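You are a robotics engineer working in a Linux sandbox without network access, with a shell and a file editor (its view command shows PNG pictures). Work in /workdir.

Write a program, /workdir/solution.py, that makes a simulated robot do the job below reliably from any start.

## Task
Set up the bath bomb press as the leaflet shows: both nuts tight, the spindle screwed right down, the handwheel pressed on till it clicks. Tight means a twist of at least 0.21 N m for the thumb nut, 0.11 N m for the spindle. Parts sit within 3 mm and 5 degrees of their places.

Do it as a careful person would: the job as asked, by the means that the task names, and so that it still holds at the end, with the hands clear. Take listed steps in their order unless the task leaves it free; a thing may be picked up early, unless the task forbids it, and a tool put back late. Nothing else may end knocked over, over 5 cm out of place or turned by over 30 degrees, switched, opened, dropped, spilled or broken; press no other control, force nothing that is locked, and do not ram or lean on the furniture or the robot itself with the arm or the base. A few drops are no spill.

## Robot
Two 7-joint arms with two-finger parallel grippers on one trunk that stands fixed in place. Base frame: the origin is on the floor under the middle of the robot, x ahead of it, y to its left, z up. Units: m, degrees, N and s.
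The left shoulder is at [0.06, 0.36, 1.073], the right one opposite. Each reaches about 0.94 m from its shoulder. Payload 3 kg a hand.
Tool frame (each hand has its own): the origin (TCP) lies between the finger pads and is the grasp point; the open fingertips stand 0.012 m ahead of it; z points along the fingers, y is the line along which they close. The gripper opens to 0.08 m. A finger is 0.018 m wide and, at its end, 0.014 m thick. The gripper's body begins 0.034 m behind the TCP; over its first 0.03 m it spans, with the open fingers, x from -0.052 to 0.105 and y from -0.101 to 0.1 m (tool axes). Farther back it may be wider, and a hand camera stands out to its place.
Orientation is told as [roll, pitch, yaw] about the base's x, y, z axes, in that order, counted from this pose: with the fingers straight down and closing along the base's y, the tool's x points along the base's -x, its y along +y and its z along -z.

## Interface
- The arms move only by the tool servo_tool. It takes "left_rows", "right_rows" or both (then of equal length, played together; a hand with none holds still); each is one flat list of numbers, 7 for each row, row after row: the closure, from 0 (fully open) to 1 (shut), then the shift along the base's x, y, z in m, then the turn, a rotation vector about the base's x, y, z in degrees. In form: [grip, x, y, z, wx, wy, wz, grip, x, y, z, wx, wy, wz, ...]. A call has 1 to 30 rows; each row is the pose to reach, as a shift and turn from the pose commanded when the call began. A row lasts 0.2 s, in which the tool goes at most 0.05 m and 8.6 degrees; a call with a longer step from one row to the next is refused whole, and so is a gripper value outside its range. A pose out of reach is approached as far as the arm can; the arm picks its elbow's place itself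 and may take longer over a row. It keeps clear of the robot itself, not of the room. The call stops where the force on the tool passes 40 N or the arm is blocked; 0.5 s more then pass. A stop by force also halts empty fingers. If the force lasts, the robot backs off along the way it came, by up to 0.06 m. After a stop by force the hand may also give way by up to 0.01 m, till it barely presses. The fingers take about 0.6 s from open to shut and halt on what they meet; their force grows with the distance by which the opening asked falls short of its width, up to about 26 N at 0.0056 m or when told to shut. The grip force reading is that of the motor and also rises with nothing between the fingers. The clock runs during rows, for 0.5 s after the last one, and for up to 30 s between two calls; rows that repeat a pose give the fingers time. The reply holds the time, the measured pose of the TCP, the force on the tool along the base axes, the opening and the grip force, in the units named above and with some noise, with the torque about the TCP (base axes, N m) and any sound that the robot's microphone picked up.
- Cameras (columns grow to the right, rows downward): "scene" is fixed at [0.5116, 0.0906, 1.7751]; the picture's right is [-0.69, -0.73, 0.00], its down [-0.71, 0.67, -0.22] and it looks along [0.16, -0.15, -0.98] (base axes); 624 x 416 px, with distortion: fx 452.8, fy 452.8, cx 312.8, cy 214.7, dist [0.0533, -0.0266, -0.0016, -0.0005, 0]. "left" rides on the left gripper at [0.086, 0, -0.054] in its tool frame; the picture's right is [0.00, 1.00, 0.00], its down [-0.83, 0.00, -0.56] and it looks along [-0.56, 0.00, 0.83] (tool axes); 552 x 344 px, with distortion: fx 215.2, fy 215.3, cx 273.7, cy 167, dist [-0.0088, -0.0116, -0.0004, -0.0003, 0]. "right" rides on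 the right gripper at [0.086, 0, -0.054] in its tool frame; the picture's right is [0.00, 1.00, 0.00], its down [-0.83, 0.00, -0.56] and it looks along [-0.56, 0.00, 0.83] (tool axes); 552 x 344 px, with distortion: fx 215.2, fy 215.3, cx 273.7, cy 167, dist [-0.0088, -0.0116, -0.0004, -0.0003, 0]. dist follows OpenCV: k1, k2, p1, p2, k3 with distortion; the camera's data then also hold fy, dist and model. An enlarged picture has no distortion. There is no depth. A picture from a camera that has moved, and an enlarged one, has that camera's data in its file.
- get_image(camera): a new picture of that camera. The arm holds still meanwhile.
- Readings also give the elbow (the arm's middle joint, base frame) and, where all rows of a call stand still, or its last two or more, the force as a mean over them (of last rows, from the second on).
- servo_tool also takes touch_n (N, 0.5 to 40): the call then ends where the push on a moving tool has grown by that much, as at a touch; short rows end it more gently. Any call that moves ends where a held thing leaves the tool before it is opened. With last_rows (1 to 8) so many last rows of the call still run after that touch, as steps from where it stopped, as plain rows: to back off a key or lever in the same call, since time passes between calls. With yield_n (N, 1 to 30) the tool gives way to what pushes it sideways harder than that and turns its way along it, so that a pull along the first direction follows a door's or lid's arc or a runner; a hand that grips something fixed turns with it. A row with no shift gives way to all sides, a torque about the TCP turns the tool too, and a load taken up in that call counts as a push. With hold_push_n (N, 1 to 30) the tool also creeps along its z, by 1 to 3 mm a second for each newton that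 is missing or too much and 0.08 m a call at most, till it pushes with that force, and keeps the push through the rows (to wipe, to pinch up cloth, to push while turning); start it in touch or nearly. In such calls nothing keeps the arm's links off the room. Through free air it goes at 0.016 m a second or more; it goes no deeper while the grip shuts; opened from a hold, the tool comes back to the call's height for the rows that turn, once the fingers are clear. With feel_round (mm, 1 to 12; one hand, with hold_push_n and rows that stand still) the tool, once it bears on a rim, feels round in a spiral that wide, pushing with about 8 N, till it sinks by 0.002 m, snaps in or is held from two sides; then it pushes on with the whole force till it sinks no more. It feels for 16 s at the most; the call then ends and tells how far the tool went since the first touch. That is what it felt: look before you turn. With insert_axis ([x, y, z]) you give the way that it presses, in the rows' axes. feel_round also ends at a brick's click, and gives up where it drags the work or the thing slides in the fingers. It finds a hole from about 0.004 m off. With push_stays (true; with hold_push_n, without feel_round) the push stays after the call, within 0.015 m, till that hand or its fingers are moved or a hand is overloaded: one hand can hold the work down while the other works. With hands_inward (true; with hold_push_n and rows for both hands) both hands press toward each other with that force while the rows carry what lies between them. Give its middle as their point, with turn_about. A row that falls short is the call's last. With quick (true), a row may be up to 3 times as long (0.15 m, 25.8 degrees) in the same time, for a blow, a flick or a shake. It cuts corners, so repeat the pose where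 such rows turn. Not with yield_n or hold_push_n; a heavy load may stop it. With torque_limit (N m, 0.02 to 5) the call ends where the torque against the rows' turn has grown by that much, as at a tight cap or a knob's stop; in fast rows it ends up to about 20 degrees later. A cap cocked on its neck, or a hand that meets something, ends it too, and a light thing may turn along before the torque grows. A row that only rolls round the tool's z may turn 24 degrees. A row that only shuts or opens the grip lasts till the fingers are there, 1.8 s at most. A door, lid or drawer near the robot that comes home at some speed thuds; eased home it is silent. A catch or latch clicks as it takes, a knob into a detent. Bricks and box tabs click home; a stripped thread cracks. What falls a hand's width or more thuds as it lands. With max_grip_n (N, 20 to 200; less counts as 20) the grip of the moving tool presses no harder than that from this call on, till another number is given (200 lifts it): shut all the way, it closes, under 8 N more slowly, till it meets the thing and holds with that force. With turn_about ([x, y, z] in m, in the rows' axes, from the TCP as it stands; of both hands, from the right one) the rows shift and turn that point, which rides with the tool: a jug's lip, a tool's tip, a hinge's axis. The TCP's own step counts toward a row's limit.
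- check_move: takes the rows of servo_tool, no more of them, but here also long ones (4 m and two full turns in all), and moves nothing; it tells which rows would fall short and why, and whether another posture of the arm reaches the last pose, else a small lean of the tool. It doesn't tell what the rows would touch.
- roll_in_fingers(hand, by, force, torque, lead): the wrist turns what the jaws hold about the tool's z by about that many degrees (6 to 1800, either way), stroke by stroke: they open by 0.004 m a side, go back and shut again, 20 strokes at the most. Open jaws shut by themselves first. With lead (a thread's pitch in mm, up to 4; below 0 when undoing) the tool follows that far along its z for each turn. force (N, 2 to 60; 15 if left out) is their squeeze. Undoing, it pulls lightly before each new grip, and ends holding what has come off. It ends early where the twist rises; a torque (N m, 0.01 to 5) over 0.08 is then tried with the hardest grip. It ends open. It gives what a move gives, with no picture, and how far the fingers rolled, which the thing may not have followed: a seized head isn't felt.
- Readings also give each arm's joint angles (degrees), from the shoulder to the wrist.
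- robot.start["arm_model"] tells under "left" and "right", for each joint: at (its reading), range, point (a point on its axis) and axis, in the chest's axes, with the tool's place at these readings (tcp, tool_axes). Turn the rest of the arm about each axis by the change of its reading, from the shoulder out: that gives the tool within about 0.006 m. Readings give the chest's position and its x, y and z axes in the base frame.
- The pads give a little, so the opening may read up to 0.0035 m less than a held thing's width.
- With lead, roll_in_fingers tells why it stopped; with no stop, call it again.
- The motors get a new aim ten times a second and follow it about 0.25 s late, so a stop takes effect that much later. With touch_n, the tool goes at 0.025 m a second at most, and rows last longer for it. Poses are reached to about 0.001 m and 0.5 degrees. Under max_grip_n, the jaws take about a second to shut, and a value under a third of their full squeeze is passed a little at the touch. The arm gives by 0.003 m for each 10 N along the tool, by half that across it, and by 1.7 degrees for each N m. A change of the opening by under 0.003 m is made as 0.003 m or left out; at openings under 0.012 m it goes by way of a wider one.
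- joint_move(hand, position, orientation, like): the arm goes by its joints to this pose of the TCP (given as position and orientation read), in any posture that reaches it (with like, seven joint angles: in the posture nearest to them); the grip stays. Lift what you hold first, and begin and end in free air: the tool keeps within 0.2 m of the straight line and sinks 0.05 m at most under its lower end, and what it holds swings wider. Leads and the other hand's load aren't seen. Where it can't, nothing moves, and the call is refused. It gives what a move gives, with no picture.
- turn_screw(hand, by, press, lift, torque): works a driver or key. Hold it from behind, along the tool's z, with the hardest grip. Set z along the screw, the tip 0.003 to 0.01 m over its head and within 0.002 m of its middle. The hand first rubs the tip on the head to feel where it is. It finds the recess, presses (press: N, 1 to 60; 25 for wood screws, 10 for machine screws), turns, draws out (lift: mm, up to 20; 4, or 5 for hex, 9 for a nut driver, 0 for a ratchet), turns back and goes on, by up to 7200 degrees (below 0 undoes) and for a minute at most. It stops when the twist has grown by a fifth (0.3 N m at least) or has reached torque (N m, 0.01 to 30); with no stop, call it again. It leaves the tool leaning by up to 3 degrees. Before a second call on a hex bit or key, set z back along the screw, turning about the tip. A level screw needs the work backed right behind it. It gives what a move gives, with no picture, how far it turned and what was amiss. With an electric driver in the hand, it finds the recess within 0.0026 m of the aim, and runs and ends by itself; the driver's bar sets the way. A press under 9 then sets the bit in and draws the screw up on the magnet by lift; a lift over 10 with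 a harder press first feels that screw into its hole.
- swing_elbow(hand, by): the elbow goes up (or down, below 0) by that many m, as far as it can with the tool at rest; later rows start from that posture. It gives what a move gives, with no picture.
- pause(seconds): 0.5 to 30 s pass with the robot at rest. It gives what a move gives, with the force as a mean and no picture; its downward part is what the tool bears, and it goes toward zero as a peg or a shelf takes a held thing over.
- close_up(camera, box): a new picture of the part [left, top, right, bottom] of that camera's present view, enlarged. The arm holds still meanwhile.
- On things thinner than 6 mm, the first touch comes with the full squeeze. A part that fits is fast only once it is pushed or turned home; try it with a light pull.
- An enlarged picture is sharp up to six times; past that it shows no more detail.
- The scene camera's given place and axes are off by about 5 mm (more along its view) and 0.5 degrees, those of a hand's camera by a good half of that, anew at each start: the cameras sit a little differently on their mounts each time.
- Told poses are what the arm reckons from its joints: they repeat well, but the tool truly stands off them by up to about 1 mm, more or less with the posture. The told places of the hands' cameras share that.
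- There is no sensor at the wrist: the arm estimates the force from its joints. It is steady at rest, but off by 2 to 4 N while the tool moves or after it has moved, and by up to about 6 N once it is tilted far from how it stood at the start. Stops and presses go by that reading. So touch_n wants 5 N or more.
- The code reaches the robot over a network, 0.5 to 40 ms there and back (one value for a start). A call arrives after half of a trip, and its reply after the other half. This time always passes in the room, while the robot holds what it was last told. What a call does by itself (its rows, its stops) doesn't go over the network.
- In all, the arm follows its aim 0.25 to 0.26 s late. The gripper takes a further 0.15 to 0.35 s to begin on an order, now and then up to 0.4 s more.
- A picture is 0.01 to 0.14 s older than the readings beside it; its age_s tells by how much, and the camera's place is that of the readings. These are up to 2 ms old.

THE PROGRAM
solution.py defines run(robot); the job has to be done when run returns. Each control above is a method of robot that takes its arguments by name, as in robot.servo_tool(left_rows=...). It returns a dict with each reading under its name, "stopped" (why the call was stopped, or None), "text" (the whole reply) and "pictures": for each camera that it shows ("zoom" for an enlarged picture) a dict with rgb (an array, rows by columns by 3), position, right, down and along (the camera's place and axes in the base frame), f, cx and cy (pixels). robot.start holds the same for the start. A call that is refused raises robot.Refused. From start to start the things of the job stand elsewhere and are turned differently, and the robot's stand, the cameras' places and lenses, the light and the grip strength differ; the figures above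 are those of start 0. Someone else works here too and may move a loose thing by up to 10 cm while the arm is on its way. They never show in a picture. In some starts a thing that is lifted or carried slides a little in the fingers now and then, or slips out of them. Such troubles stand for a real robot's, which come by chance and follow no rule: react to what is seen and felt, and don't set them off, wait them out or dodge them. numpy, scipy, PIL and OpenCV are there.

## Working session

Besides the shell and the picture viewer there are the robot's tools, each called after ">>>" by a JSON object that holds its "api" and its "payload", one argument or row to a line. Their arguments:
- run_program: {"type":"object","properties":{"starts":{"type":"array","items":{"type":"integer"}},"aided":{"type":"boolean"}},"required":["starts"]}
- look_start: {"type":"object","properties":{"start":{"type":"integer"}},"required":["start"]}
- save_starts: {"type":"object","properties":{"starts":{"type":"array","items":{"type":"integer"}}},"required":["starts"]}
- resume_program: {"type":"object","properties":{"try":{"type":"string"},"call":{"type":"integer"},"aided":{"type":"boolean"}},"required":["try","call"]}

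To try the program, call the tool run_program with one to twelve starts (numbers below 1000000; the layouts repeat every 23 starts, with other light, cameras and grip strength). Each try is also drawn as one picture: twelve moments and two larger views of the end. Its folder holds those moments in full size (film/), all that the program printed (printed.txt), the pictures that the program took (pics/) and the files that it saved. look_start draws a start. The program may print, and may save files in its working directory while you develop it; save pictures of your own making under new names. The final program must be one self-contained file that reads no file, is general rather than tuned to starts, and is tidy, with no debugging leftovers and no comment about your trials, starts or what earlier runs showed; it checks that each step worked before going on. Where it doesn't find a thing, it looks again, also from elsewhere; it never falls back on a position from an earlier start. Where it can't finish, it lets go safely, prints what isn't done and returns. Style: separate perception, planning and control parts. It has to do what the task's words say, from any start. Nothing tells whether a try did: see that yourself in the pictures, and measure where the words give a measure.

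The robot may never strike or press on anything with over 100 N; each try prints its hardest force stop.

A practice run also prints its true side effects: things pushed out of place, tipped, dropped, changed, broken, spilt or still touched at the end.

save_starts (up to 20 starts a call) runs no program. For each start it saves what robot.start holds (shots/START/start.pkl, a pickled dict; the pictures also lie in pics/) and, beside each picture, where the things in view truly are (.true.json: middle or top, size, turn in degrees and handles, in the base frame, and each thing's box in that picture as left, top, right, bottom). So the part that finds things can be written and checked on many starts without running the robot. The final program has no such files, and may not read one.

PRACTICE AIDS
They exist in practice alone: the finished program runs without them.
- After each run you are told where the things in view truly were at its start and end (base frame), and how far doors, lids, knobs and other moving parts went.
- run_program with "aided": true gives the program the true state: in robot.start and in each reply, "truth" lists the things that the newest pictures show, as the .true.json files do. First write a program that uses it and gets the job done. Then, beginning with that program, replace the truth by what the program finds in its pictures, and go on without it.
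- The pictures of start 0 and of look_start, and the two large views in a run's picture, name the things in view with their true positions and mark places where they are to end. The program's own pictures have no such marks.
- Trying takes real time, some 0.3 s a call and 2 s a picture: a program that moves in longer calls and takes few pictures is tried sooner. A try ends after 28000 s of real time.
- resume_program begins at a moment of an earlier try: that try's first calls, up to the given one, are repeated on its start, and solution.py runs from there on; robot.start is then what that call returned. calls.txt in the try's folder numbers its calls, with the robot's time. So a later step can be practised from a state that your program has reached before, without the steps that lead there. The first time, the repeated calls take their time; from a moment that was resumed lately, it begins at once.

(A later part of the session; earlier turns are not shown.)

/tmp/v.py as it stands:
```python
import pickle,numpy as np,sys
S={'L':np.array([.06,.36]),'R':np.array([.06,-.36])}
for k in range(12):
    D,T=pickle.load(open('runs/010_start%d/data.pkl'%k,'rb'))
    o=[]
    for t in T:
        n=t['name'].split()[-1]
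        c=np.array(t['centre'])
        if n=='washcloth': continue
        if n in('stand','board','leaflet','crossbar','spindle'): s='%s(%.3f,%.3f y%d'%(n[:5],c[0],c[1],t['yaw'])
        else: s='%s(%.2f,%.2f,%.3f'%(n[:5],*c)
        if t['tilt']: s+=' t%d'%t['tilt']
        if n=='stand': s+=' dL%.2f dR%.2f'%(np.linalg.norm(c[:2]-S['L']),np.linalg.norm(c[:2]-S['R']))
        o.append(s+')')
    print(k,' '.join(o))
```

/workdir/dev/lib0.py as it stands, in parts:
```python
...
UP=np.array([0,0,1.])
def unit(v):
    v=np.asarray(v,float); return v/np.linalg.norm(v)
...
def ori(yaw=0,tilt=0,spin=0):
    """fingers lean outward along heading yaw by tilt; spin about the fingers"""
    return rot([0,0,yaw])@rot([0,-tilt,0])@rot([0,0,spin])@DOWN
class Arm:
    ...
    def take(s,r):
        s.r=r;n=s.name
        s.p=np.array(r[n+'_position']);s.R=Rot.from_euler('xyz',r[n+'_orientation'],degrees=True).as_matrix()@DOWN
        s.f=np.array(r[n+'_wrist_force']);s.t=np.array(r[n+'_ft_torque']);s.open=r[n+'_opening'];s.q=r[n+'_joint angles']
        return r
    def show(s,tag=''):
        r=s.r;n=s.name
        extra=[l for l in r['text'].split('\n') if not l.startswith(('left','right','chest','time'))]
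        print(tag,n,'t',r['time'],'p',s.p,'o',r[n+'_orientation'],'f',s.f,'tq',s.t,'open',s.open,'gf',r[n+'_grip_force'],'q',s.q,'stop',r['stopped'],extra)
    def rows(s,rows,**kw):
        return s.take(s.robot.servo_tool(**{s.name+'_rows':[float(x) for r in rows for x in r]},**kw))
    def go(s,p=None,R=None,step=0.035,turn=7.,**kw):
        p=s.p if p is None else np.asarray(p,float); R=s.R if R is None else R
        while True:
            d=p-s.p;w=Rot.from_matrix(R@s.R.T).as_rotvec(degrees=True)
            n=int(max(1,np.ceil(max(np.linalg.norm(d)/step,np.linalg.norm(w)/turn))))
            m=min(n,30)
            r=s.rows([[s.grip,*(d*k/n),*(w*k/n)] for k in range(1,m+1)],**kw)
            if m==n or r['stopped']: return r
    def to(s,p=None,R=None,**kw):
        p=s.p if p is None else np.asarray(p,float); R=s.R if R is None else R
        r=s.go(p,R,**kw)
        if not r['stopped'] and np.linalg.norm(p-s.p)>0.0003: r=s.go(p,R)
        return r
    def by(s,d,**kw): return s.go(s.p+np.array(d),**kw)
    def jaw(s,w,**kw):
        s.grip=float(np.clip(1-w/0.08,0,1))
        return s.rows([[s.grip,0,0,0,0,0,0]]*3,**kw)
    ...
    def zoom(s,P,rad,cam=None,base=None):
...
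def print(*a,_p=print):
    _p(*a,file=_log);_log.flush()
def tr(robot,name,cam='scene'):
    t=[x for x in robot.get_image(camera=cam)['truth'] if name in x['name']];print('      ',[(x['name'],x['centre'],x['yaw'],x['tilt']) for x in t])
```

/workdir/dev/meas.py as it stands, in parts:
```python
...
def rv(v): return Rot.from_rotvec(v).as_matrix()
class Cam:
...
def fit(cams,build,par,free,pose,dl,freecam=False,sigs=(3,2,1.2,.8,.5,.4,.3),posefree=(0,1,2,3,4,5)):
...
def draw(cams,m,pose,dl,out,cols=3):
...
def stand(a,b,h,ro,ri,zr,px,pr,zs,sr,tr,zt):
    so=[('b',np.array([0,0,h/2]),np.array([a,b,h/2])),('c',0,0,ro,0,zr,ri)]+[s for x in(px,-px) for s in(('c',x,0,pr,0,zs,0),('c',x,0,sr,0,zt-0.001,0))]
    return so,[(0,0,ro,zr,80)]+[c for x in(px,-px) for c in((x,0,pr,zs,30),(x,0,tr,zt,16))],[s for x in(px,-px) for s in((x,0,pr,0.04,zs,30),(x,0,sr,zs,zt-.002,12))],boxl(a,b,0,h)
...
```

```bash
cd /workdir; sed -i "s/if t\['tilt'\]:/if t.get('tilt'):/; s/if n=='washcloth': continue/if 'yaw' not in t: o.append(t['name']); continue/" /tmp/v.py; python /tmp/v.py
```

```text
0 stand(0.711,-0.065 y-177 dL0.78 dR0.71) cup(0.59,0.14,0.756) sleev(0.76,0.29,0.779) plung(0.80,0.12,0.787) cross(0.758,-0.325 y-90) nut(0.68,-0.24,0.757) nut(0.70,-0.32,0.757) spind(0.869,-0.299 y73 t90) handw(0.83,-0.43,0.763) board(0.733,0.211 y-85) board(0.758,-0.325 y-90) leafl(1.052,0.045 y-78) teal washcloth
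1 stand(0.740,0.152 y-2 dL0.71 dR0.85) cup(0.60,0.29,0.756) sleev(0.70,0.50,0.776 t17) plung(0.85,0.26,0.787) cross(0.758,-0.175 y-90) nut(0.61,-0.15,0.747) nut(0.61,-0.20,0.747) spind(0.870,-0.092 y14 t90) handw(0.84,-0.23,0.763) board(0.758,0.375 y-90) board(0.758,-0.175 y-90) door leafl(1.019,0.003 y-91) teal washcloth
2 stand(0.692,0.008 y58 dL0.72 dR0.73) cup(0.61,0.19,0.761 t13) sleev(0.75,0.44,0.775 t14) plung(0.81,0.23,0.787) cross(0.747,-0.278 y-96) nut(0.79,-0.27,0.757) nut(0.68,-0.29,0.757) spind(0.877,-0.260 y87 t94) handw(0.81,-0.40,0.763) board(0.740,0.303 y-83) board(0.747,-0.278 y-96) leafl(1.053,-0.045 y-91) teal washcloth
3 stand(0.794,-0.083 y-97 dL0.86 dR0.78) cup(0.67,0.08,0.756) sleev(0.76,0.22,0.779) plung(0.88,0.12,0.787) cross(0.802,-0.394 y-100) nut(0.71,-0.31,0.757) nut(0.69,-0.39,0.757) spind(0.942,-0.380 y39 t92) handw(0.85,-0.49,0.763) board(0.816,0.175 y-90) leafl(1.089,-0.154 y-94) board(0.802,-0.394 y-100) teal washcloth
4 stand(0.784,-0.021 y60 dL0.82 dR0.80) cup(0.65,0.33,0.766) sleev(0.75,0.38,0.779) plung(0.82,0.18,0.787) cross(0.758,-0.275 y-90) nut(0.63,-0.22,0.753 t55) nut(0.60,-0.30,0.747) spind(0.866,-0.207 y-128 t90) handw(0.84,-0.33,0.763) board(0.758,-0.275 y-90) board(0.755,0.269 y-93) leafl(1.048,-0.028 y-95) teal washcloth
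5 stand(0.751,0.046 y-109 dL0.76 dR0.80) cup(0.62,0.23,0.762 t16) sleev(0.77,0.47,0.774 t11) plung(0.80,0.13,0.766 t90) cross(0.753,-0.216 y-86) nut(0.63,-0.15,0.757) nut(0.69,-0.27,0.757) spind(0.805,-0.222 y21 t90) handw(0.85,-0.29,0.763) board(0.753,-0.216 y-86) board(0.758,0.325 y-90) leafl(1.033,-0.034 y-84) teal washcloth
6 stand(0.755,-0.008 y-116 dL0.79 dR0.78) cup(0.62,0.22,0.761 t12) sleev(0.72,0.38,0.779) plung(0.81,0.17,0.787) cross(0.758,-0.283 y-95) nut(0.67,-0.22,0.757) nut(0.69,-0.30,0.757) spind(0.852,-0.275 y-23 t90) handw(0.85,-0.40,0.763) board(0.762,0.284 y-88) board(0.758,-0.283 y-95) leafl(1.029,-0.045 y-93) teal washcloth
7 stand(0.694,0.052 y-3 dL0.70 dR0.76) cup(0.59,0.30,0.756) sleev(0.80,0.44,0.779) plung(0.82,0.24,0.787) cross(0.756,-0.237 y-93) nut(0.63,-0.16,0.750 t20) nut(0.68,-0.27,0.757) spind(0.882,-0.184 y-13 t94) handw(0.82,-0.34,0.763) board(0.756,-0.237 y-93) board(0.751,0.358 y-94) leafl(1.036,0.078 y-101) teal washcloth
8 stand(0.748,0.088 y176 dL0.74 dR0.82) cup(0.63,0.27,0.766) sleev(0.83,0.45,0.779) plung(0.88,0.27,0.782 t15) cross(0.767,-0.189 y-73) nut(0.63,-0.22,0.747) nut(0.71,-0.22,0.757) spind(0.844,-0.160 y128 t90) handw(0.85,-0.25,0.763) board(0.740,0.374 y-87) board(0.767,-0.189 y-73) door leafl(1.039,0.197 y-85) teal washcloth
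9 stand(0.719,-0.001 y-64 dL0.75 dR0.75) cup(0.64,0.24,0.766) sleev(0.69,0.43,0.769) plung(0.87,0.16,0.782 t16) cross(0.760,-0.279 y-94) nut(0.71,-0.19,0.757) nut(0.70,-0.27,0.757) spind(0.812,-0.228 y-117 t90) handw(0.84,-0.34,0.763) board(0.755,0.276 y-87) board(0.760,-0.279 y-94) leafl(1.052,-0.024 y-83) teal washcloth
10 stand(0.789,-0.104 y92 dL0.86 dR0.77) cup(0.78,0.12,0.766) sleev(0.77,0.33,0.775 t14) plung(0.87,0.11,0.787) cross(0.808,-0.375 y-90) nut(0.74,-0.40,0.757) nut(0.65,-0.42,0.747) spind(0.860,-0.352 y2 t90) handw(0.91,-0.43,0.763) board(0.808,-0.375 y-90) board(0.802,0.187 y-98) leafl(1.072,-0.123 y-94) teal washcloth
11 stand(0.746,-0.008 y-52 dL0.78 dR0.77) cup(0.74,0.22,0.766) sleev(0.85,0.39,0.779) plung(0.90,0.17,0.782 t19) cross(0.758,-0.275 y-90) nut(0.62,-0.20,0.749 t16) nut(0.61,-0.31,0.747) spind(0.885,-0.245 y-50 t94) handw(0.83,-0.37,0.763) board(0.783,0.283 y-93) board(0.758,-0.275 y-90) leafl(1.053,0.049 y-86) teal washcloth
```

```bash
cd /workdir/dev; cat > e8.py <<'E'
C=np.array([0.7187,-0.0005,0.74]);YA=-63.76
def run(robot):
    L=Arm(robot,'left');Rr=Arm(robot,'right')
    Rr.to([0.45,-0.4,1.05])
    R=ori(YA+40)
    L.jaw(0.08)
    L.go([C[0],C[1],0.99],R);L.to(C+[0,0,0.045],R);L.show('over')
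    L.go(C+[0,0,0.018],step=0.004,touch_n=6);L.show('touch')
    L.by([0,0,0.002]);L.show('up')
    L.jaw(0);L.show('grip');tr(robot,'stand','left')
    L.zoom(C+[0,0,0.02],0.06)
    L.rows([[1,0,0,0.002,0,0,0],[1,0,0,0.004,0,0,0],[1,0,0,0.004,0,0,0]]);L.show('lift')
    for k in range(3):
        L.rows([[1,-0.003*j,0,0,0,0,0] for j in range(1,6)]);L.show('drag');tr(robot,'stand','left')
    L.rows([[1,0,0,0,0,0,-2*j] for j in range(1,11)]);L.show('turn');tr(robot,'stand','left')
    L.rows([[1,0,0.003*j,0,0,0,j] for j in range(1,11)]);L.show('side');tr(robot,'stand','left')
    for k in range(4):
        L.rows([[1,0,0,0.002,0,0,0],[1,0,0,0.002,0,0,0]]);L.show('lift');tr(robot,'stand','left')
    L.rows([[1,0,-0.003*j,0,0,0,0] for j in range(1,11)]);L.show('side');tr(robot,'stand','left')
    L.go([L.p[0],L.p[1],0.768],step=0.002);L.show('down')
    L.jaw(0.08);L.go([L.p[0],L.p[1],0.99]);tr(robot,'stand','left')
E
cat lib0.py e8.py > ../solution.py
```

```text
(no output)
```

>>> {"api": "run_program", "payload": {
  "starts": [9],
  "aided": true
}}

```text
start 9: the program ran to its end; ended at 35 s after 37 calls; force stops 1, the hardest at 40 N; side effects: none; picture: runs/011_start9/film.png
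truly, at the start (base frame, m): press stand middle [0.719, -0.001, 0.822], turned -64.0 degrees; pink mold cup middle [0.643, 0.24, 0.766], turned 81.0 degrees; mold sleeve middle [0.688, 0.426, 0.769], turned -8.0 degrees; purple plunger middle [0.872, 0.156, 0.782], turned -22.0 degrees; crossbar middle [0.76, -0.279, 0.768], turned -94.0 degrees; thumb nut middle [0.71, -0.189, 0.757], turned 46.0 degrees; thumb nut middle [0.704, -0.268, 0.757], turned -84.0 degrees; spindle middle [0.812, -0.228, 0.764], turned -117.0 degrees; black handwheel middle [0.837, -0.339, 0.763], turned -94.0 degrees; parts board middle [0.755, 0.276, 0.745], turned -87.0 degrees; parts board middle [0.76, -0.279, 0.765], turned -94.0 degrees
truly, at the end (base frame, m): press stand middle [0.681, 0.023, 0.822], turned -68.0 degrees; pink mold cup middle [0.643, 0.24, 0.766], turned 81.0 degrees; mold sleeve middle [0.688, 0.426, 0.769], turned -8.0 degrees; purple plunger middle [0.872, 0.156, 0.782], turned -22.0 degrees; crossbar middle [0.76, -0.279, 0.768], turned -94.0 degrees; thumb nut middle [0.71, -0.189, 0.757], turned 46.0 degrees; thumb nut middle [0.704, -0.268, 0.757], turned -84.0 degrees; spindle middle [0.812, -0.228, 0.764], turned -117.0 degrees; black handwheel middle [0.837, -0.339, 0.763], turned -94.0 degrees; parts board middle [0.755, 0.276, 0.745], turned -87.0 degrees; parts board middle [0.76, -0.279, 0.765], turned -94.0 degrees; bath bomb press leaflet middle [1.052, -0.024, 0.873], turned -83.0 degrees
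```

```bash
cd /workdir; cat last; ./last 200
```

```text
#!/bin/bash
cd /workdir/runs; d=$(ls -d * | sort -n | tail -${2:-1} | head -1); echo $d; cat $d/log.txt | cut -c1-${1:-200}
011_start9
over left t 7.9 p [ 7.188e-01 -4.000e-04  7.851e-01] o [0.3, -0.1, -23.7] f [-1.6 -1.5 -1.4] tq [ 0.13 -0.25  0.04] open 0.0799 gf 0.0 q [22.6, 58.7, 8.9, 70.5, -10.0, 51.5, 9.8] stop None []
touch left t 9.8 p [ 7.192e-01 -6.000e-04  7.664e-01] o [0.2, -0.1, -23.7] f [-1.2  0.6 -2.5] tq [ 0.01 -0.21  0.01] open 0.0799 gf 0.0 q [22.7, 61.0, 8.7, 69.2, -10.1, 50.5, 9.7] stop stopped in row 
up left t 10.6 p [ 7.192e-01 -6.000e-04  7.688e-01] o [0.3, -0.1, -23.7] f [-2.4  0.9 -3.2] tq [-0.02 -0.41 -0.14] open 0.0799 gf 0.0 q [22.8, 60.7, 8.6, 69.4, -10.1, 50.6, 9.8] stop None []
grip left t 12.1 p [ 0.719  -0.0008  0.7687] o [0.3, -0.1, -23.7] f [-2.  1. -3.] tq [-0.16 -0.32 -0.18] open 0.0625 gf 39.4 q [22.8, 60.7, 8.6, 69.4, -10.1, 50.6, 9.8] stop None []
       [('press stand', [0.719, -0.001, 0.822], -64.0, 0)]
lift left t 13.3 p [ 0.719  -0.0008  0.7687] o [0.2, 0.0, -23.7] f [  1.8  -1.2 -10.5] tq [-0.1  -0.37 -0.12] open 0.0625 gf 40.3 q [22.8, 60.6, 8.6, 69.5, -10.1, 50.6, 9.8] stop None []
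drag left t 14.8 p [0.7064 0.0017 0.7688] o [0.2, -0.1, -23.6] f [ 7.9  1.2 -7.8] tq [-0.11  0.02 -0.02] open 0.0625 gf 40.2 q [22.7, 57.9, 8.7, 74.6, -10.2, 48.1, 10.5] stop None []
       [('press stand', [0.707, 0.001, 0.822], -62.0, 0)]
drag left t 16.4 p [0.6909 0.0024 0.7689] o [0.2, -0.1, -23.6] f [ 7.1  2.  -9.4] tq [-0.08 -0.07  0.02] open 0.0619 gf 37.7 q [22.8, 55.3, 8.7, 79.7, -10.4, 45.7, 11.4] stop None []
       [('press stand', [0.695, 0.001, 0.823], -58.0, 0)]
drag left t 17.9 p [0.6763 0.0021 0.7692] o [0.2, 0.0, -23.4] f [ 6.4  1.8 -5.8] tq [-0.32 -0.03  0.  ] open 0.0617 gf 36.5 q [23.0, 53.1, 8.7, 83.9, -10.4, 43.7, 12.5] stop None []
       [('press stand', [0.681, 0.0, 0.822], -57.0, 0)]
turn left t 20.4 p [6.737e-01 7.000e-04 7.694e-01] o [0.0, 0.6, -42.4] f [-0.1  1.5 -8.9] tq [-0.05  0.22  0.54] open 0.0626 gf 40.0 q [20.5, 53.5, 12.2, 83.7, -14.2, 44.9, -4.4] stop None []
       [('press stand', [0.679, -0.004, 0.822], -68.0, 0)]
side left t 23.0 p [0.672  0.0251 0.7699] o [-0.2, 0.1, -34.5] f [ -1.6  -8.8 -12.1] tq [ 0.24 -0.07 -0.31] open 0.0617 gf 36.4 q [19.4, 50.8, 10.8, 88.7, -12.4, 41.8, 1.1] stop None []
       [('press stand', [0.681, 0.019, 0.822], -68.0, 0)]
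lift left t 23.9 p [0.672  0.0256 0.77  ] o [-0.1, 0.1, -34.4] f [ -0.5  -8.7 -14.1] tq [ 0.41 -0.21 -0.13] open 0.0617 gf 36.7 q [19.4, 50.8, 10.8, 88.7, -12.4, 41.9, 1.2] stop None []
       [('press stand', [0.681, 0.019, 0.822], -68.0, 0)]
lift left t 24.9 p [0.6718 0.0267 0.7702] o [-0.1, 0.3, -34.3] f [ -0.2  -6.9 -17.4] tq [ 0.32 -0.13 -0.2 ] open 0.0617 gf 36.5 q [19.4, 50.7, 10.8, 88.7, -12.3, 42.1, 1.2] stop None []
       [('press stand', [0.681, 0.021, 0.823], -68.0, 0)]
lift left t 25.8 p [0.6717 0.0279 0.7709] o [0.0, 0.5, -34.2] f [ -0.8  -5.1 -20.5] tq [ 0.09 -0.1  -0.11] open 0.0617 gf 36.6 q [19.4, 50.5, 10.7, 88.8, -12.4, 42.3, 1.3] stop None []
       [('press stand', [0.681, 0.022, 0.822], -68.0, 0)]
lift left t 27.2 p [0.6745 0.0302 0.7808] o [0.1, -0.1, -33.5] f [-1.  -0.1 -2.1] tq [ 0.02 -0.28  0.09] open 0.0067 gf 0.0 q [19.2, 49.4, 10.6, 89.3, -12.2, 42.2, 1.7] stop stopped in row 2 (left han
       [('press stand', [0.681, 0.023, 0.822], -68.0, 0)]
side left t 29.8 p [0.6757 0.0036 0.7812] o [-0.2, -0.4, -33.1] f [-1.5  8.  -1.2] tq [-0.54 -0.24  0.18] open 0.0 gf 31.0 q [21.2, 51.6, 10.8, 85.2, -11.9, 44.0, 3.4] stop None []
       [('press stand', [0.681, 0.023, 0.822], -68.0, 0)]
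down left t 31.7 p [0.6771 0.0025 0.7726] o [-0.4, -0.6, -32.9] f [0.4 6.  7.4] tq [-0.36  0.02  0.42] open 0.0 gf 30.8 q [21.3, 52.8, 10.7, 84.5, -11.9, 43.2, 3.5] stop None []
       [('press stand', [0.681, 0.023, 0.822], -68.0, 0)]
```

```bash
cd /workdir/dev; cat > e9.py <<'E'
import sys; sys.path.insert(0,'/workdir/dev')
import meas
C=np.array([0.7187,-0.0005,0.74]);YA=-63.76
DL=pickle.load(open('/workdir/dev/stand.pkl','rb'))[2]
def spin(rt,r,z0,z1,rp,H,re): return [('c',0,0,rt,0.001,z0,0),('c',0,0,r,z0,z1,0),('c',0,0,rp,z1,H-.001,0)],[(0,0,r,z0,50),(0,0,r,z1,50),(0,0,rp-.001,H,20),(0,0,re,0,20)],[(0,0,rt,0,z0,25),(0,0,r,z0,z1,10),(0,0,rp,z1,H,8)],[]
SP=dict(rt=.0058,r=.0138,z0=.036,z1=.052,rp=.005,H=.064,re=.004)
def hd(a): return np.array([np.cos(np.radians(a)),np.sin(np.radians(a)),0])
def find(a,P,h,name):
    cams=[]
    for y in(-30,40):
        R=ori(y);a.go(P+[0,0,0.16]-R@[0,0,0],R);cams.append(meas.Cam(dict(hand=a.name,pic=a.zoom(P,0.05))))
    R=meas.rv(np.cross(UP,hd(h))*np.pi/2)
    pose,_,_=meas.fit(cams,spin,SP,[],(R,P-R[:,2]*0.032),DL,sigs=(8,6,4,3,2,1,.7,.5),posefree=(0,1,5))
    meas.draw(cams,spin(**SP),pose,DL,name,2);print(pose[0][:,2],pose[1]);return pose[0][:,2],pose[1]
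def run(robot):
    robot.start=robot.pause(seconds=0.5)
    L=Arm(robot,'left');Rr=Arm(robot,'right')
    L.to([0.5,0.3,1.05],ori());Rr.grip=1-0.0425/0.08
    Rr.by([0,0,0.08]);Rr.jaw(0.05)
    ax,t=find(Rr,np.array([0.801,-0.222,0.764]),63,'f1.png')
    h=np.degrees(np.arctan2(ax[1],ax[0]));g=t+ax*0.044;R=ori(h)
    Rr.go(g+[0,0,0.08],R);Rr.to(g+[0,0,0.001],R,step=0.01);Rr.jaw(0);Rr.show('grip')
    Rr.by([0,0,0.06]);g2=np.array([0.73,-0.23,0.765]);Rr.go(g2+[0,0,0.06],ori(170));Rr.to(g2+[0,0,0.008]);Rr.go(g2-[0,0,0.003],step=0.003,touch_n=6);Rr.show('laid')
    Rr.jaw(0.05);Rr.by([0,0,0.1]);tr(robot,'spindle','right')
    ax,t=find(Rr,g2-hd(170)*0.012,170,'f2.png')
    h=np.degrees(np.arctan2(ax[1],ax[0]));g=t+ax*0.044;R=ori(h+180,45,180)
    Rr.go(g+[0,0,0.12],ori(100));Rr.go(g+[0,0,0.12],ori(h));Rr.go(g+[0,0,0.1],R);Rr.to(g+[0,0,0.002],R,step=0.01);Rr.jaw(0);Rr.show('grip')
    Rr.by([0,0,0.05],step=0.01);Rr.zoom(Rr.p,0.05);tr(robot,'spindle','right')
    Rr.go([0.66,-0.23,1.0]);Rr.go([0.62,-0.2,1.0],ori(h));Rr.go([0.62,-0.2,1.0],ori(100));Rr.show('turned')
    R=ori(26,45);Rr.go([0.66,-0.1,1.0],ori(26));Rr.to([0.66,-0.1,1.0],R);Rr.show('tilted');Rr.zoom(Rr.p-[0,0,0.01],0.05);tr(robot,'spindle','right')
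    Rr.to(C+[0,0,0.152+0.044+0.012]);Rr.zoom(Rr.p-[0,0,0.03],0.05);tr(robot,'spindle','right');Rr.show('over')
    L.go([0.70,0.13,0.95],ori(-80,35));L.zoom(C+[0,0,0.17],0.04);tr(robot,'spindle','left')
E
cat lib0.py e9.py > ../solution.py
```

```text
(no output)
```

>>> {"api": "resume_program", "payload": {
  "try": "008_start9",
  "call": 127,
  "aided": true
}}

```text
start 9: the program ran to its end; ended at 403 s after 54 calls; force stops 1, the hardest at 50 N; side effects: none; picture: runs/012_start9/film.png
truly, at the start (base frame, m): press stand middle [0.719, -0.001, 0.822], turned -64.0 degrees; pink mold cup middle [0.643, 0.24, 0.766], turned 81.0 degrees; mold sleeve middle [0.688, 0.426, 0.769], turned -8.0 degrees; purple plunger middle [0.872, 0.156, 0.782], turned -22.0 degrees; crossbar middle [0.76, -0.279, 0.768], turned -94.0 degrees; thumb nut middle [0.71, -0.189, 0.757], turned 46.0 degrees; thumb nut middle [0.704, -0.268, 0.757], turned -84.0 degrees; spindle middle [0.812, -0.228, 0.764], turned -117.0 degrees; black handwheel middle [0.837, -0.339, 0.763], turned -94.0 degrees; parts board middle [0.755, 0.276, 0.745], turned -87.0 degrees; parts board middle [0.76, -0.279, 0.765], turned -94.0 degrees
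truly, at the end (base frame, m): press stand middle [0.719, -0.001, 0.822], turned -64.0 degrees; mold sleeve middle [0.719, -0.001, 0.789], turned -9.0 degrees; purple plunger middle [0.719, -0.001, 0.823], turned -20.0 degrees; crossbar middle [0.719, -0.001, 0.883], turned -64.0 degrees; thumb nut middle [0.751, -0.066, 0.894], turned -75.0 degrees; spindle middle [0.788, -0.217, 0.764], turned 157.0 degrees; black handwheel middle [0.823, -0.328, 0.763], turned -90.0 degrees; parts board middle [0.755, 0.276, 0.745], turned -87.0 degrees; parts board middle [0.745, -0.273, 0.765], turned -91.0 degrees; bath bomb press leaflet middle [1.052, -0.024, 0.873], turned -83.0 degrees
rms 0.49 t [ 0.7862 -0.2509  0.764 ] axis [0.439 0.898 0.   ] yaw -26.07 {'rt': 5.8, 'r': 13.8, 'z0': 36.0, 'z1': 52.0, 'rp': 5.0, 'H': 64.0, 're': 4.0}
rms 0.45 t [ 0.7739 -0.2351  0.765 ] axis [-1.    -0.021  0.   ] yaw 91.19 {'rt': 5.8, 'r': 13.8, 'z0': 36.0, 'z1': 52.0, 'rp': 5.0, 'H': 64.0, 're': 4.0}
```

```bash
cd /workdir; ./last 220; d=runs/$(ls runs | sort -n | tail -1); ls $d $d/pics | tail -30; tail -3 $d/calls.txt
```

```text
012_start9
[4.39499565e-01 8.98242803e-01 1.66533454e-16] [ 0.78621321 -0.25089306  0.764     ]
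grip right t 358.4 p [ 0.8108 -0.2051  0.8016] o [-2.2, -0.9, 63.4] f [-2.3 -0.5  4.6] tq [0.18 0.02 0.17] open 0.0 gf 29.7 q [5.0, 59.2, 10.1, 67.7, -11.8, 51.7, -46.1] stop None ['stops so far: 1, the hardest at 50 N']
laid right t 365.1 p [ 0.73   -0.2299  0.7719] o [-0.1, 0.0, 170.2] f [ 0.   0.4 -1.4] tq [ 0.18 -0.09 -0.1 ] open 0.0 gf 29.6 q [-12.7, 52.3, 27.4, 92.0, -31.7, 43.7, -141.3] stop stopped in row 3 (right hand): the forc
       [('spindle', [0.788, -0.217, 0.764], 157.0, 90)]
[-9.99784927e-01 -2.07388529e-02  2.22044605e-16] [ 0.77394954 -0.23508583  0.765     ]
grip right t 386.1 p [ 0.7279 -0.2293  0.8537] o [0.3, 32.8, -178.2] f [ 1.4 -1.3  0.1] tq [0.4  0.09 0.13] open 0.0 gf 0.0 q [-54.5, 79.7, 76.4, 111.2, -116.4, 57.0, -113.4] stop stopped in row 1 (right hand): the arm w
       [('spindle', [0.788, -0.217, 0.764], 157.0, 90)]
turned right t 391.9 p [ 0.6194 -0.1995  0.9999] o [0.0, 0.0, 100.0] f [ 1.7  0.  -0.7] tq [0.08 0.38 0.  ] open 0.0 gf 28.6 q [-54.6, 72.1, 97.1, 110.8, -70.8, 90.0, -42.6] stop None ['the right forearm leant on somethi
tilted right t 397.4 p [ 0.6605 -0.0995  0.9999] o [-0.5, -44.9, 25.9] f [ 0.8  2.5 -0.4] tq [ 0.09 -0.12 -0.1 ] open 0.0 gf 28.9 q [-54.2, 66.2, 85.6, 121.6, -111.1, 43.7, 60.0] stop None ['stops so far: 7, the hardest 
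       [('spindle', [0.788, -0.217, 0.764], 157.0, 90)]
       [('spindle', [0.788, -0.217, 0.764], 157.0, 90)]
over right t 399.6 p [7.187e-01 1.000e-04 9.479e-01] o [-0.2, -44.8, 25.8] f [ 0.5  0.1 -1.8] tq [ 0.26  0.05 -0.14] open 0.0 gf 29.6 q [-32.0, 73.9, 77.7, 101.1, -115.7, 45.4, 60.8] stop None ['stops so far: 7, the hard
       [('spindle', [0.788, -0.217, 0.764], 157.0, 90)]
182_zoom.json
182_zoom.png
184_right.json
184_right.png
185_zoom.json
185_zoom.png
193_right.json
193_right.png
194_zoom.json
194_zoom.png
195_right.json
195_right.png
202_right.json
202_right.png
203_zoom.json
203_zoom.png
204_right.json
204_right.png
208_right.json
208_right.png
209_zoom.json
209_zoom.png
210_right.json
210_right.png
212_left.json
212_left.png
213_zoom.json
213_zoom.png
214_left.json
214_left.png
179 402.8 s get_image
180 402.8 s close_up
181 402.9 s get_image
```

```bash
cd /workdir; d=runs/012_start9; grep -n -i "stop\|leant" $d/log.txt | cut -c150-700; sed -n 128,181p $d/calls.txt | tr '\n' ';' | cut -c1-1800; ls $d/pics | grep zoom.png
```

```text
7, -11.8, 51.7, -46.1] stop None ['stops so far: 1, the hardest at 50 N']
, 92.0, -31.7, 43.7, -141.3] stop stopped in row 3 (right hand): the force on the tool changed by as much as was asked; the commanded pose now lies on the row's line, as far along as the tool got ['stops so far: 1, the hardest at 50 N', "stopped in row 3 (right hand): the force on the tool changed by as much as was asked; the commanded pose now lies on the row's line, as far along as the tool got"]
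11.2, -116.4, 57.0, -113.4] stop stopped in row 1 (right hand): the arm was blocked; the commanded pose is now the measured one ['the right forearm leant on something, up to 63 N', 'stops so far: 4, the hardest at 50 N', 'stopped in row 1 (right hand): the arm was blocked; the commanded pose is now the measured one']
110.8, -70.8, 90.0, -42.6] stop None ['the right forearm leant on something, up to 7 N', 'stops so far: 7, the hardest at 50 N']
5.6, 121.6, -111.1, 43.7, 60.0] stop None ['stops so far: 7, the hardest at 50 N']
.9, 77.7, 101.1, -115.7, 45.4, 60.8] stop None ['stops so far: 7, the hardest at 50 N']
128 338.9 s pause;129 342.0 s servo_tool;130 343.5 s servo_tool;131 344.6 s servo_tool;132 346.1 s servo_tool;133 350.0 s servo_tool;134 350.1 s get_image;135 350.1 s close_up;136 352.8 s servo_tool;137 352.8 s get_image;138 352.9 s close_up;139 354.6 s servo_tool;140 356.7 s servo_tool;141 358.4 s servo_tool;142 359.3 s servo_tool;143 363.1 s servo_tool;144 364.0 s servo_tool;145 365.1 s servo_tool;146 366.8 s servo_tool;147 367.9 s servo_tool;148 367.9 s get_image;149 371.9 s servo_tool;150 371.9 s get_image;151 371.9 s close_up;152 373.4 s servo_tool;153 373.4 s get_image;154 373.4 s close_up;155 379.0 s servo_tool;156 382.0 s servo_tool;157 383.7 s servo_tool;158 385.6 s servo_tool;159 386.1 s servo_tool;160 387.1 s servo_tool;161 387.1 s get_image;162 387.1 s close_up;163 387.1 s get_image;164 387.9 s servo_tool;165 388.8 s servo_tool;166 391.9 s servo_tool;167 394.8 s servo_tool;168 396.7 s servo_tool;169 397.4 s servo_tool;170 397.5 s get_image;171 397.5 s close_up;172 397.5 s get_image;173 398.9 s servo_tool;174 399.6 s servo_tool;175 399.6 s get_image;176 399.6 s close_up;177 399.6 s get_image;178 402.8 s servo_tool;179 402.8 s get_image;180 402.8 s close_up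;181 402.9 s get_image;
165_zoom.png
168_zoom.png
182_zoom.png
185_zoom.png
194_zoom.png
203_zoom.png
209_zoom.png
213_zoom.png
```

View /workdir/runs/012_start9/film.png

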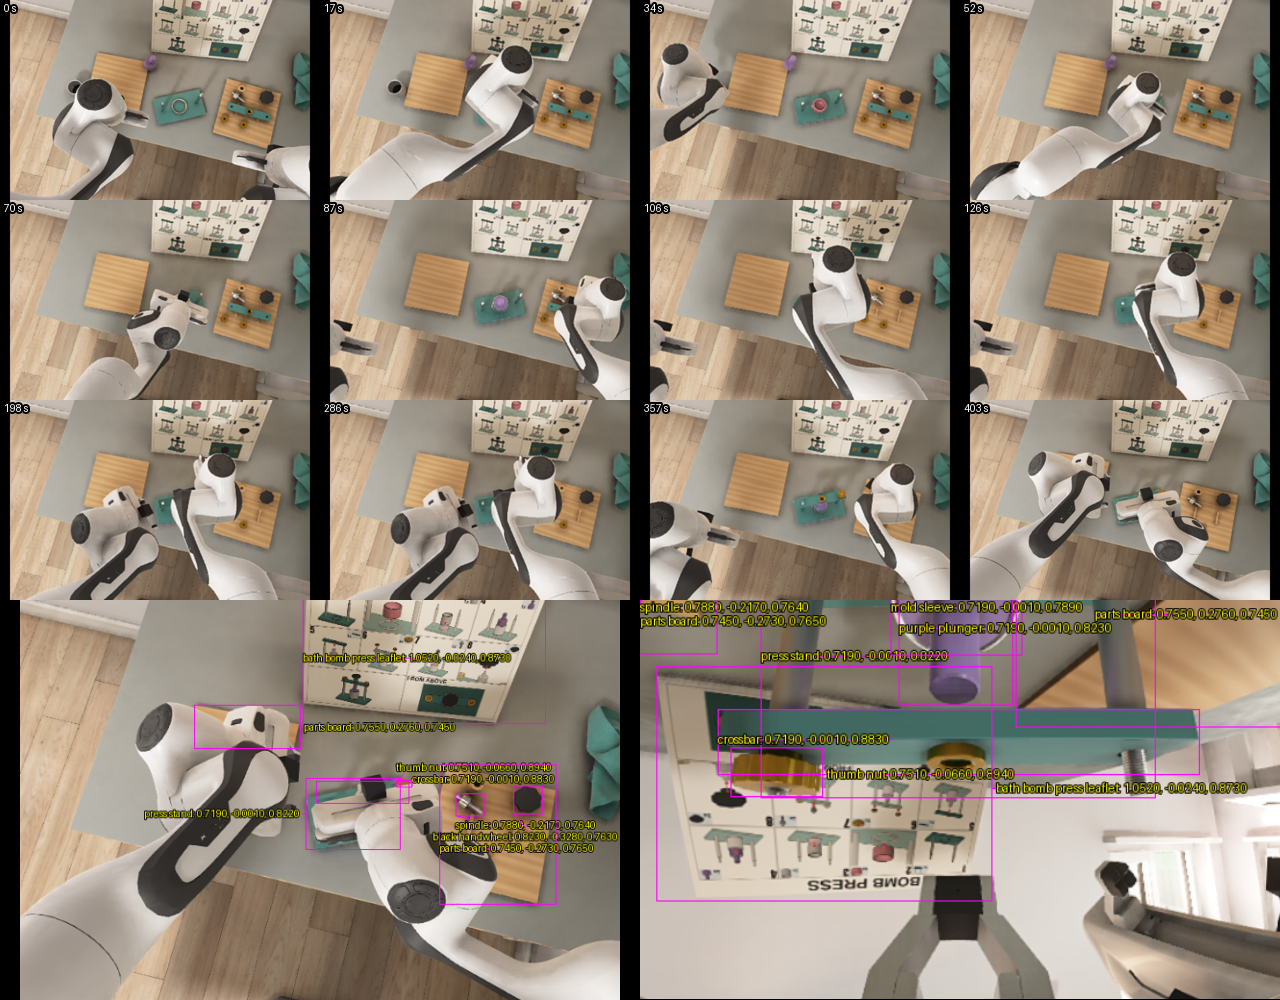

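```bash
cd /workdir/dev; cat > e10.py <<'E'
def posture(side,p,R):
    S=np.array([0.06,0.36*side,1.073]);z=R[:,2];J=p-0.207*z;u=unit((J-S)-((J-S)@z)*z)
    for _ in range(8):
        W=J-0.088*u;d=np.linalg.norm(W-S);e=(W-S)/d;up=unit(UP-e*e[2])
        b=np.arccos(np.clip((0.3928**2+d*d-0.3266**2)/(2*0.3928*d),-1,1))
        E=W-0.3928*(np.cos(b)*e-np.sin(b)*up);b+=np.radians(12.1);f=np.cos(b)*e-np.sin(b)*up
        u=unit(f-(f@z)*z)
    n=np.cross(u,z);n0=np.cross(up,e)
    return E.round(3),round(d,3),np.degrees([side*np.arctan2(np.cross(n0,n)@f,n0@n),np.arccos(f@z),-side*np.arctan2(np.cross(u,-R[:,0])@z,-u@R[:,0])]).round()
def run(robot):
    L=Arm(robot,'left');Rr=Arm(robot,'right')
    print(robot.start['arm_model']['right'])
    L.to([0.45,0.4,1.05])
    a=Rr
    def sh(t): print(t,a.r['time'],a.p.round(3),np.round(a.q).astype(int),a.r['right_elbow'],'model',*posture(-1,a.p,a.R),a.r['stopped'])
    def up():
        a.take(robot.swing_elbow(hand='right',by=0.3));sh('   up')
    for p,R in [([.75,-.25,1.0],ori(0)),([.75,-.25,1.0],ori(90)),([.75,-.25,1.0],ori(170)),([.85,-.25,1.0],ori(10,20,160)),([.92,-.35,1.02],ori(10,35,160)),([.75,-.25,1.0],ori(100)),([.72,-.25,1.0],ori(-80,45,180)),([.72,-.25,1.0],ori(100,45)),([.72,-.25,1.0],ori(0)),([.72,-.25,1.0],ori(-70)),([.72,-.25,1.0],ori(110,45,-180)),([.72,-.25,1.0],ori(0)),([.72,-.05,1.0],ori(60,45))]:
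        a.go(p,R);sh('go');up()
        a.by([0,0,-0.08],step=0.01);sh('   down');a.by([0,0,0.08],step=0.02)
    print(a.r['text'])
E
cat lib0.py e10.py > ../solution.py
```

```text
(no output)
```

>>> {"api": "run_program", "payload": {
  "starts": [9],
  "aided": true
}}

```text
start 9: the program ran to its end; ended at 93 s after 54 calls; force stops 0; side effects: none; picture: runs/013_start9/film.png
truly, at the start (base frame, m): press stand middle [0.719, -0.001, 0.822], turned -64.0 degrees; pink mold cup middle [0.643, 0.24, 0.766], turned 81.0 degrees; mold sleeve middle [0.688, 0.426, 0.769], turned -8.0 degrees; purple plunger middle [0.872, 0.156, 0.782], turned -22.0 degrees; crossbar middle [0.76, -0.279, 0.768], turned -94.0 degrees; thumb nut middle [0.71, -0.189, 0.757], turned 46.0 degrees; thumb nut middle [0.704, -0.268, 0.757], turned -84.0 degrees; spindle middle [0.812, -0.228, 0.764], turned -117.0 degrees; black handwheel middle [0.837, -0.339, 0.763], turned -94.0 degrees; parts board middle [0.755, 0.276, 0.745], turned -87.0 degrees; parts board middle [0.76, -0.279, 0.765], turned -94.0 degrees
truly, at the end (base frame, m): press stand middle [0.719, -0.001, 0.822], turned -64.0 degrees; pink mold cup middle [0.643, 0.24, 0.766], turned 81.0 degrees; mold sleeve middle [0.688, 0.426, 0.769], turned -8.0 degrees; purple plunger middle [0.872, 0.156, 0.782], turned -22.0 degrees; crossbar middle [0.76, -0.279, 0.768], turned -94.0 degrees; thumb nut middle [0.71, -0.189, 0.757], turned 46.0 degrees; thumb nut middle [0.704, -0.268, 0.757], turned -84.0 degrees; spindle middle [0.812, -0.228, 0.764], turned -117.0 degrees; black handwheel middle [0.837, -0.339, 0.763], turned -94.0 degrees; parts board middle [0.76, -0.279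, 0.765], turned -94.0 degrees; bath bomb press leaflet middle [1.052, -0.024, 0.873], turned -83.0 degrees; parts board middle [0.755, 0.276, 0.745], turned -87.0 degrees
```

```bash
cd /workdir; ./last 1200
```

```text
013_start9
{'at': [6.83, -8.01, 4.91, 130.17, 0.82, 57.87, 11.27], 'range': [[-164.0, 164.0], [-99.0, 99.0], [-164.0, 164.0], [6.0, 174.0], [-164.0, 164.0], [-33.0, 179.0], [-209.0, 119.0]], 'point': [[0.06, -0.36, 0.0], [0.06, -0.36, 0.0], [0.0163, -0.3652, 0.3129], [0.0963, -0.3485, 0.3244], [0.4579, -0.2754, 0.1897], [0.4579, -0.2754, 0.1897], [0.5441, -0.2582, 0.0826]], 'axis': [[0.0, 0.0, 1.0], [-0.119, 0.9929, 0.0], [-0.1383, -0.0166, 0.9902], [-0.2026, 0.9792, -0.0119], [0.83, 0.1653, -0.5326], [-0.1952, 0.9808, 0.0001], [-0.0009, 0.0, -1.0]], 'slides': [False, False, False, False, False, False, False], 'tcp': [0.544, -0.2582, -0.0174], 'tool_axes': [[-1.0, 0.0001, 0.0009], [0.0001, 1.0, 0.0], [-0.0009, 0.0, -1.0]]}
go 4.8 [ 0.75  -0.25   0.999] [ 6 30  4 86 -2 64 10] [0.289, -0.3299, 1.3029] model [ 0.288 -0.324  1.304] 0.626 [-0. 64.  9.] None
   up 5.6 [ 0.75 -0.25  1.  ] [ 6 30  4 86 -2 64 10] [0.2891, -0.33, 1.304] model [ 0.287 -0.324  1.305] 0.625 [ 0. 63.  9.] None
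   down 7.7 [ 0.75 -0.25  0.92] [ 6 36  3 90 -2 55 10] [0.309, -0.328, 1.2821] model [ 0.307 -0.321  1.283] 0.613 [-0. 55.  9.] None
go 12.2 [ 0.75 -0.25  1.  ] [ -5  31  17  86 -10  64 -75] [0.2931, -0.354, 1.3021] model [ 0.287 -0.324  1.305] 0.625 [ -0.  63. -81.] None
   up 13.0 [ 0.75 -0.25  1.  ] [ -5  31  17  86 -10  64 -75] [0.2931, -0.354, 1.3021] model [ 0.287 -0.324  1.305] 0.625 [ -0.  63. -81.] None
   down 15.1 [ 0.75 -0.25  0.92] [ -4  37  16  90 -12  55 -74] [0.313, -0.3551, 1.28] model [ 0.307 -0.321  1.283] 0.613 [ -0.  54. -81.] None
go 19.4 [ 0.75 -0.25  1.  ] [ -14   34   30   86  -18   65 -151] [0.297, -0.3781, 1.2971] model [ 0.287 -0.324  1.305] 0.625 [   0.   63. -161.] None
   up 20.4 [ 0.75  -0.25   1.001] [  -7   32   20   86  -12   64 -154] [0.2941, -0.3601, 1.3011] model [ 0.287 -0.324  1.305] 0.625 [   0.   63. -161.] None
   down 22.5 [ 0.751 -0.25   0.921] [  -7   37   19   90  -14   56 -153] [0.314, -0.3618, 1.278] model [ 0.307 -0.32   1.283] 0.613 [   0.   54. -161.] None
go 24.9 [ 0.85 -0.25  1.  ] [  -6   41   19   77  -16   45 -154] [0.3279, -0.3618, 1.259] model [ 0.322 -0.324  1.264] 0.651 [  -1.   44. -163.] None
   up 25.8 [ 0.85 -0.25  1.  ] [  -6   41   19   77  -16   44 -154] [0.3282, -0.3621, 1.2602] model [ 0.322 -0.324  1.265] 0.651 [  -1.   43. -163.] None
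   down 27.9 [ 0.85 -0.25  0.92] [  -6   47   18   79  -18   37 -153] [0.3448, -0.3629, 1.2322] model [ 0.34  -0.321  1.237] 0.645 [  -1.   35. -163.] None
go 30.5 [ 0.921 -0.35   1.021] [ -14   49   21   67  -13   32 -165] [0.348, -0.4001, 1.221] model [ 0.348 -0.359  1.227] 0.675 [ -11.   32. -178.] None
   up 31.7 [ 0.92  -0.349  1.021] [  -3   47    5   68    6   31 -175] [0.348, -0.368, 1.227] model [ 0.348 -0.359  1.227] 0.675 [ -11.   31. -178.] None
   down 33.8 [ 0.92 -0.35  0.94] [  -2   53    4   69    8   23 -177] [0.362, -0.367, 1.197] model [ 0.362 -0.357  1.197] 0.671 [-14.  24. 180.] None
go 38.2 [ 0.75 -0.25  1.  ] [ 21  31 -15  86   8  64 -95] [0.2831, -0.298, 1.3029] model [ 0.287 -0.324  1.305] 0.624 [ -0.  63. -91.] None
   up 39.0 [ 0.75 -0.25  1.  ] [ 21  31 -15  86   8  64 -96] [0.2831, -0.298, 1.3029] model [ 0.287 -0.324  1.305] 0.625 [ -0.  63. -91.] None
   down 41.2 [ 0.75 -0.25  0.92] [ 21  36 -15  90  11  55 -97] [0.3018, -0.289, 1.28] model [ 0.307 -0.321  1.283] 0.613 [ -0.  54. -91.] None
go 44.4 [ 0.721 -0.25   1.   ] [ 45  34 -31  92 -30  68 -68] [0.2561, -0.225, 1.2961] model [ 0.277 -0.279  1.303] 0.612 [ 46.  75. -61.] None
   up 45.5 [ 0.721 -0.25   1.001] [ 35  32 -18  91 -37  71 -65] [0.2651, -0.2481, 1.3021] model [ 0.276 -0.279  1.304] 0.612 [ 46.  75. -61.] None
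   down 47.6 [ 0.721 -0.25   0.92 ] [ 34  38 -18  93 -38  65 -60] [0.286, -0.2371, 1.274] model [ 0.3   -0.273  1.277] 0.607 [ 48.  70. -55.] None
go 52.1 [ 0.72 -0.25  1.  ] [  -7   31    7   90   42   74 -118] [0.292, -0.3789, 1.302] model [ 0.292 -0.366  1.303] 0.614 [ -45.   76. -120.] None
   up 52.9 [ 0.72 -0.25  1.  ] [  -7   31    7   90   42   74 -118] [0.292, -0.3789, 1.302] model [ 0.292 -0.366  1.302] 0.614 [ -45.   76. -120.] None
   down 55.0 [ 0.72 -0.25  0.92] [  -7   37    8   92   43   68 -123] [0.3151, -0.381, 1.2759] model [ 0.316 -0.364  1.276] 0.609 [ -47.   71. -125.] None
go 60.1 [ 0.72 -0.25  1.  ] [ 24  26 -17  95   8  60   5] [0.2589, -0.298, 1.3243] model [ 0.263 -0.326  1.326] 0.596 [ 0. 60. 10.] None
   up 60.9 [ 0.72  -0.249  1.001] [ 24  25 -17  95   8  60   5] [0.2589, -0.298, 1.3243] model [ 0.263 -0.326  1.326] 0.596 [ 0. 60. 10.] None
   down 63.0 [ 0.72  -0.25   0.921] [ 23  31 -15  99  10  51   4] [0.282, -0.2899, 1.303] model [ 0.287 -0.322  1.305] 0.583 [ 0. 51. 10.] None
go 66.8 [ 0.72 -0.25  1.  ] [ 33  27 -28  94  14  62  71] [0.257, -0.2789, 1.3203] model [ 0.264 -0.326  1.326] 0.597 [-0. 61. 80.] None
   up 68.1 [ 0.72  -0.25   1.001] [16 25 -8 95  4 61 77] [0.2617, -0.3139, 1.3249] model [ 0.264 -0.326  1.326] 0.597 [-0. 61. 79.] None
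   down 70.2 [ 0.721 -0.25   0.92 ] [16 31 -7 98  5 52 76] [0.2858, -0.3071, 1.3028] model [ 0.288 -0.322  1.304] 0.585 [-0. 51. 79.] None
go 73.6 [ 0.721 -0.25   1.   ] [-4 36  3 82 40 84 57] [0.3101, -0.3728, 1.2829] model [ 0.311 -0.368  1.282] 0.64 [-41.  85.  56.] None
   up 74.4 [ 0.72 -0.25  1.  ] [-4 35  3 82 40 84 57] [0.3101, -0.3728, 1.2829] model [ 0.31  -0.368  1.283] 0.639 [-41.  85.  56.] None
   down 76.5 [ 0.72  -0.25   0.919] [-4 41  3 84 40 78 52] [0.3291, -0.3721, 1.257] model [ 0.33  -0.366  1.257] 0.632 [-42.  79.  51.] None
go 80.8 [ 0.72  -0.249  1.   ] [ 7 25  3 95 -2 61 10] [0.265, -0.3301, 1.325] model [ 0.265 -0.325  1.325] 0.597 [ 0. 61. 10.] None
   up 81.6 [ 0.72 -0.25  1.  ] [ 7 25  3 95 -2 61 10] [0.265, -0.3301, 1.325] model [ 0.265 -0.326  1.325] 0.598 [ 0. 61. 10.] None
   down 83.7 [ 0.72 -0.25  0.92] [ 7 31  2 98 -2 52 11] [0.289, -0.3272, 1.3029] model [ 0.288 -0.322  1.303] 0.585 [ 0. 52. 10.] None
go 87.9 [ 0.72 -0.05  1.  ] [-15  32  44 108  30  14 -70] [0.2873, -0.3619, 1.3082] model [ 0.251 -0.275  1.324] 0.565 [-65.  28. -90.] None
   up 89.3 [ 0.72 -0.05  1.  ] [  9  26  18 105  56  22 -86] [0.2632, -0.304, 1.3231] model [ 0.251 -0.275  1.324] 0.565 [-66.  28. -90.] None
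   down 91.6 [ 0.72  -0.05   0.919] [  6  35  22 103  63  16 -97] [0.2992, -0.304, 1.2879] model [ 0.28  -0.259  1.292] 0.572 [ -77.   25. -102.] None
time: 92.9
left_position: [0.4502, 0.3999, 1.0496]
left_orientation: [0.0, 0.0, 0.0]
left_wrist_force: [-1.1, 0.4, -0.5]
left_ft_torque: [-0.21, 0.06, -0.09]
left_opening: 0.0799
left_grip_force: 0.2
left_joint angles: [0.7, -26.1, -6.3, 148.4, -3.3, 57.6, -3.2]
left_elbow: [-0.0049, 0.3702, 1.3929]
right_position: [0.7199, -0.05, 0.9994]
right_orientation: [0.3, -44.9, 59.9]
right_wrist_force: [0.8, -0.1, 0.0]
right_ft_torque: [0.24, 0.11, -0.14]
right_opening: 0.0799
right_grip_force: 0.0
right_joint angles: [7.9, 26.0, 18.4, 105.0, 55.4, 22.2, -85.4]
right_elbow: [0.263, -0.3061, 1.3229]
right joints allow a turn about the tool's z of: [210.0, -200.0]
chest position: [0.0002, -0.0001, 1.0729]
chest axes: [[1.0, 0.0, -0.0001], [0.0, 1.0, 0.0], [0.0001, 0.0, 1.0]]
```

```bash
cd /workdir; cat > /tmp/v.py <<'E'
import pickle,numpy as np,sys,cv2
from PIL import Image
# top-down maps of the right board at two heights, in the board's own frame
out=[]
for k in (9,3,8):
    D,T=pickle.load(open('runs/010_start%d/data.pkl'%k,'rb'))
    b=[t for t in T if t['name']=='parts board' and t['size'][2]>0.02][0]
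    a=np.radians(b['yaw']);c=np.array(b['centre']);row=[]
    for z in (0.76,0.79):
        g=np.arange(-.14,.14,.0007);X,Y=np.meshgrid(g,g)
        P=np.stack([c[0]+X*np.cos(a)-Y*np.sin(a),c[1]+X*np.sin(a)+Y*np.cos(a),0*X+z],-1);acc=0
        for d in D[15:18]:
            p=d['pic'];q=(P-p['position'])@np.array([p['right'],p['down'],p['along']]).T
            acc=acc+cv2.remap(p['rgb'],(p['f']*q[...,0]/q[...,2]+p['cx']).astype('f4'),(p['f']*q[...,1]/q[...,2]+p['cy']).astype('f4'),1)/3
        im=acc.astype('u1')
        for v in np.arange(-.12,.121,.04):
            i=int((v+.14)/.0007);im[i,::4]=0;im[::4,i]=0
        row.append(im)
    out.append(np.vstack(row))
Image.fromarray(np.hstack(out)).save('/tmp/m.png')
E
python /tmp/v.py
```

```text
(no output)
```

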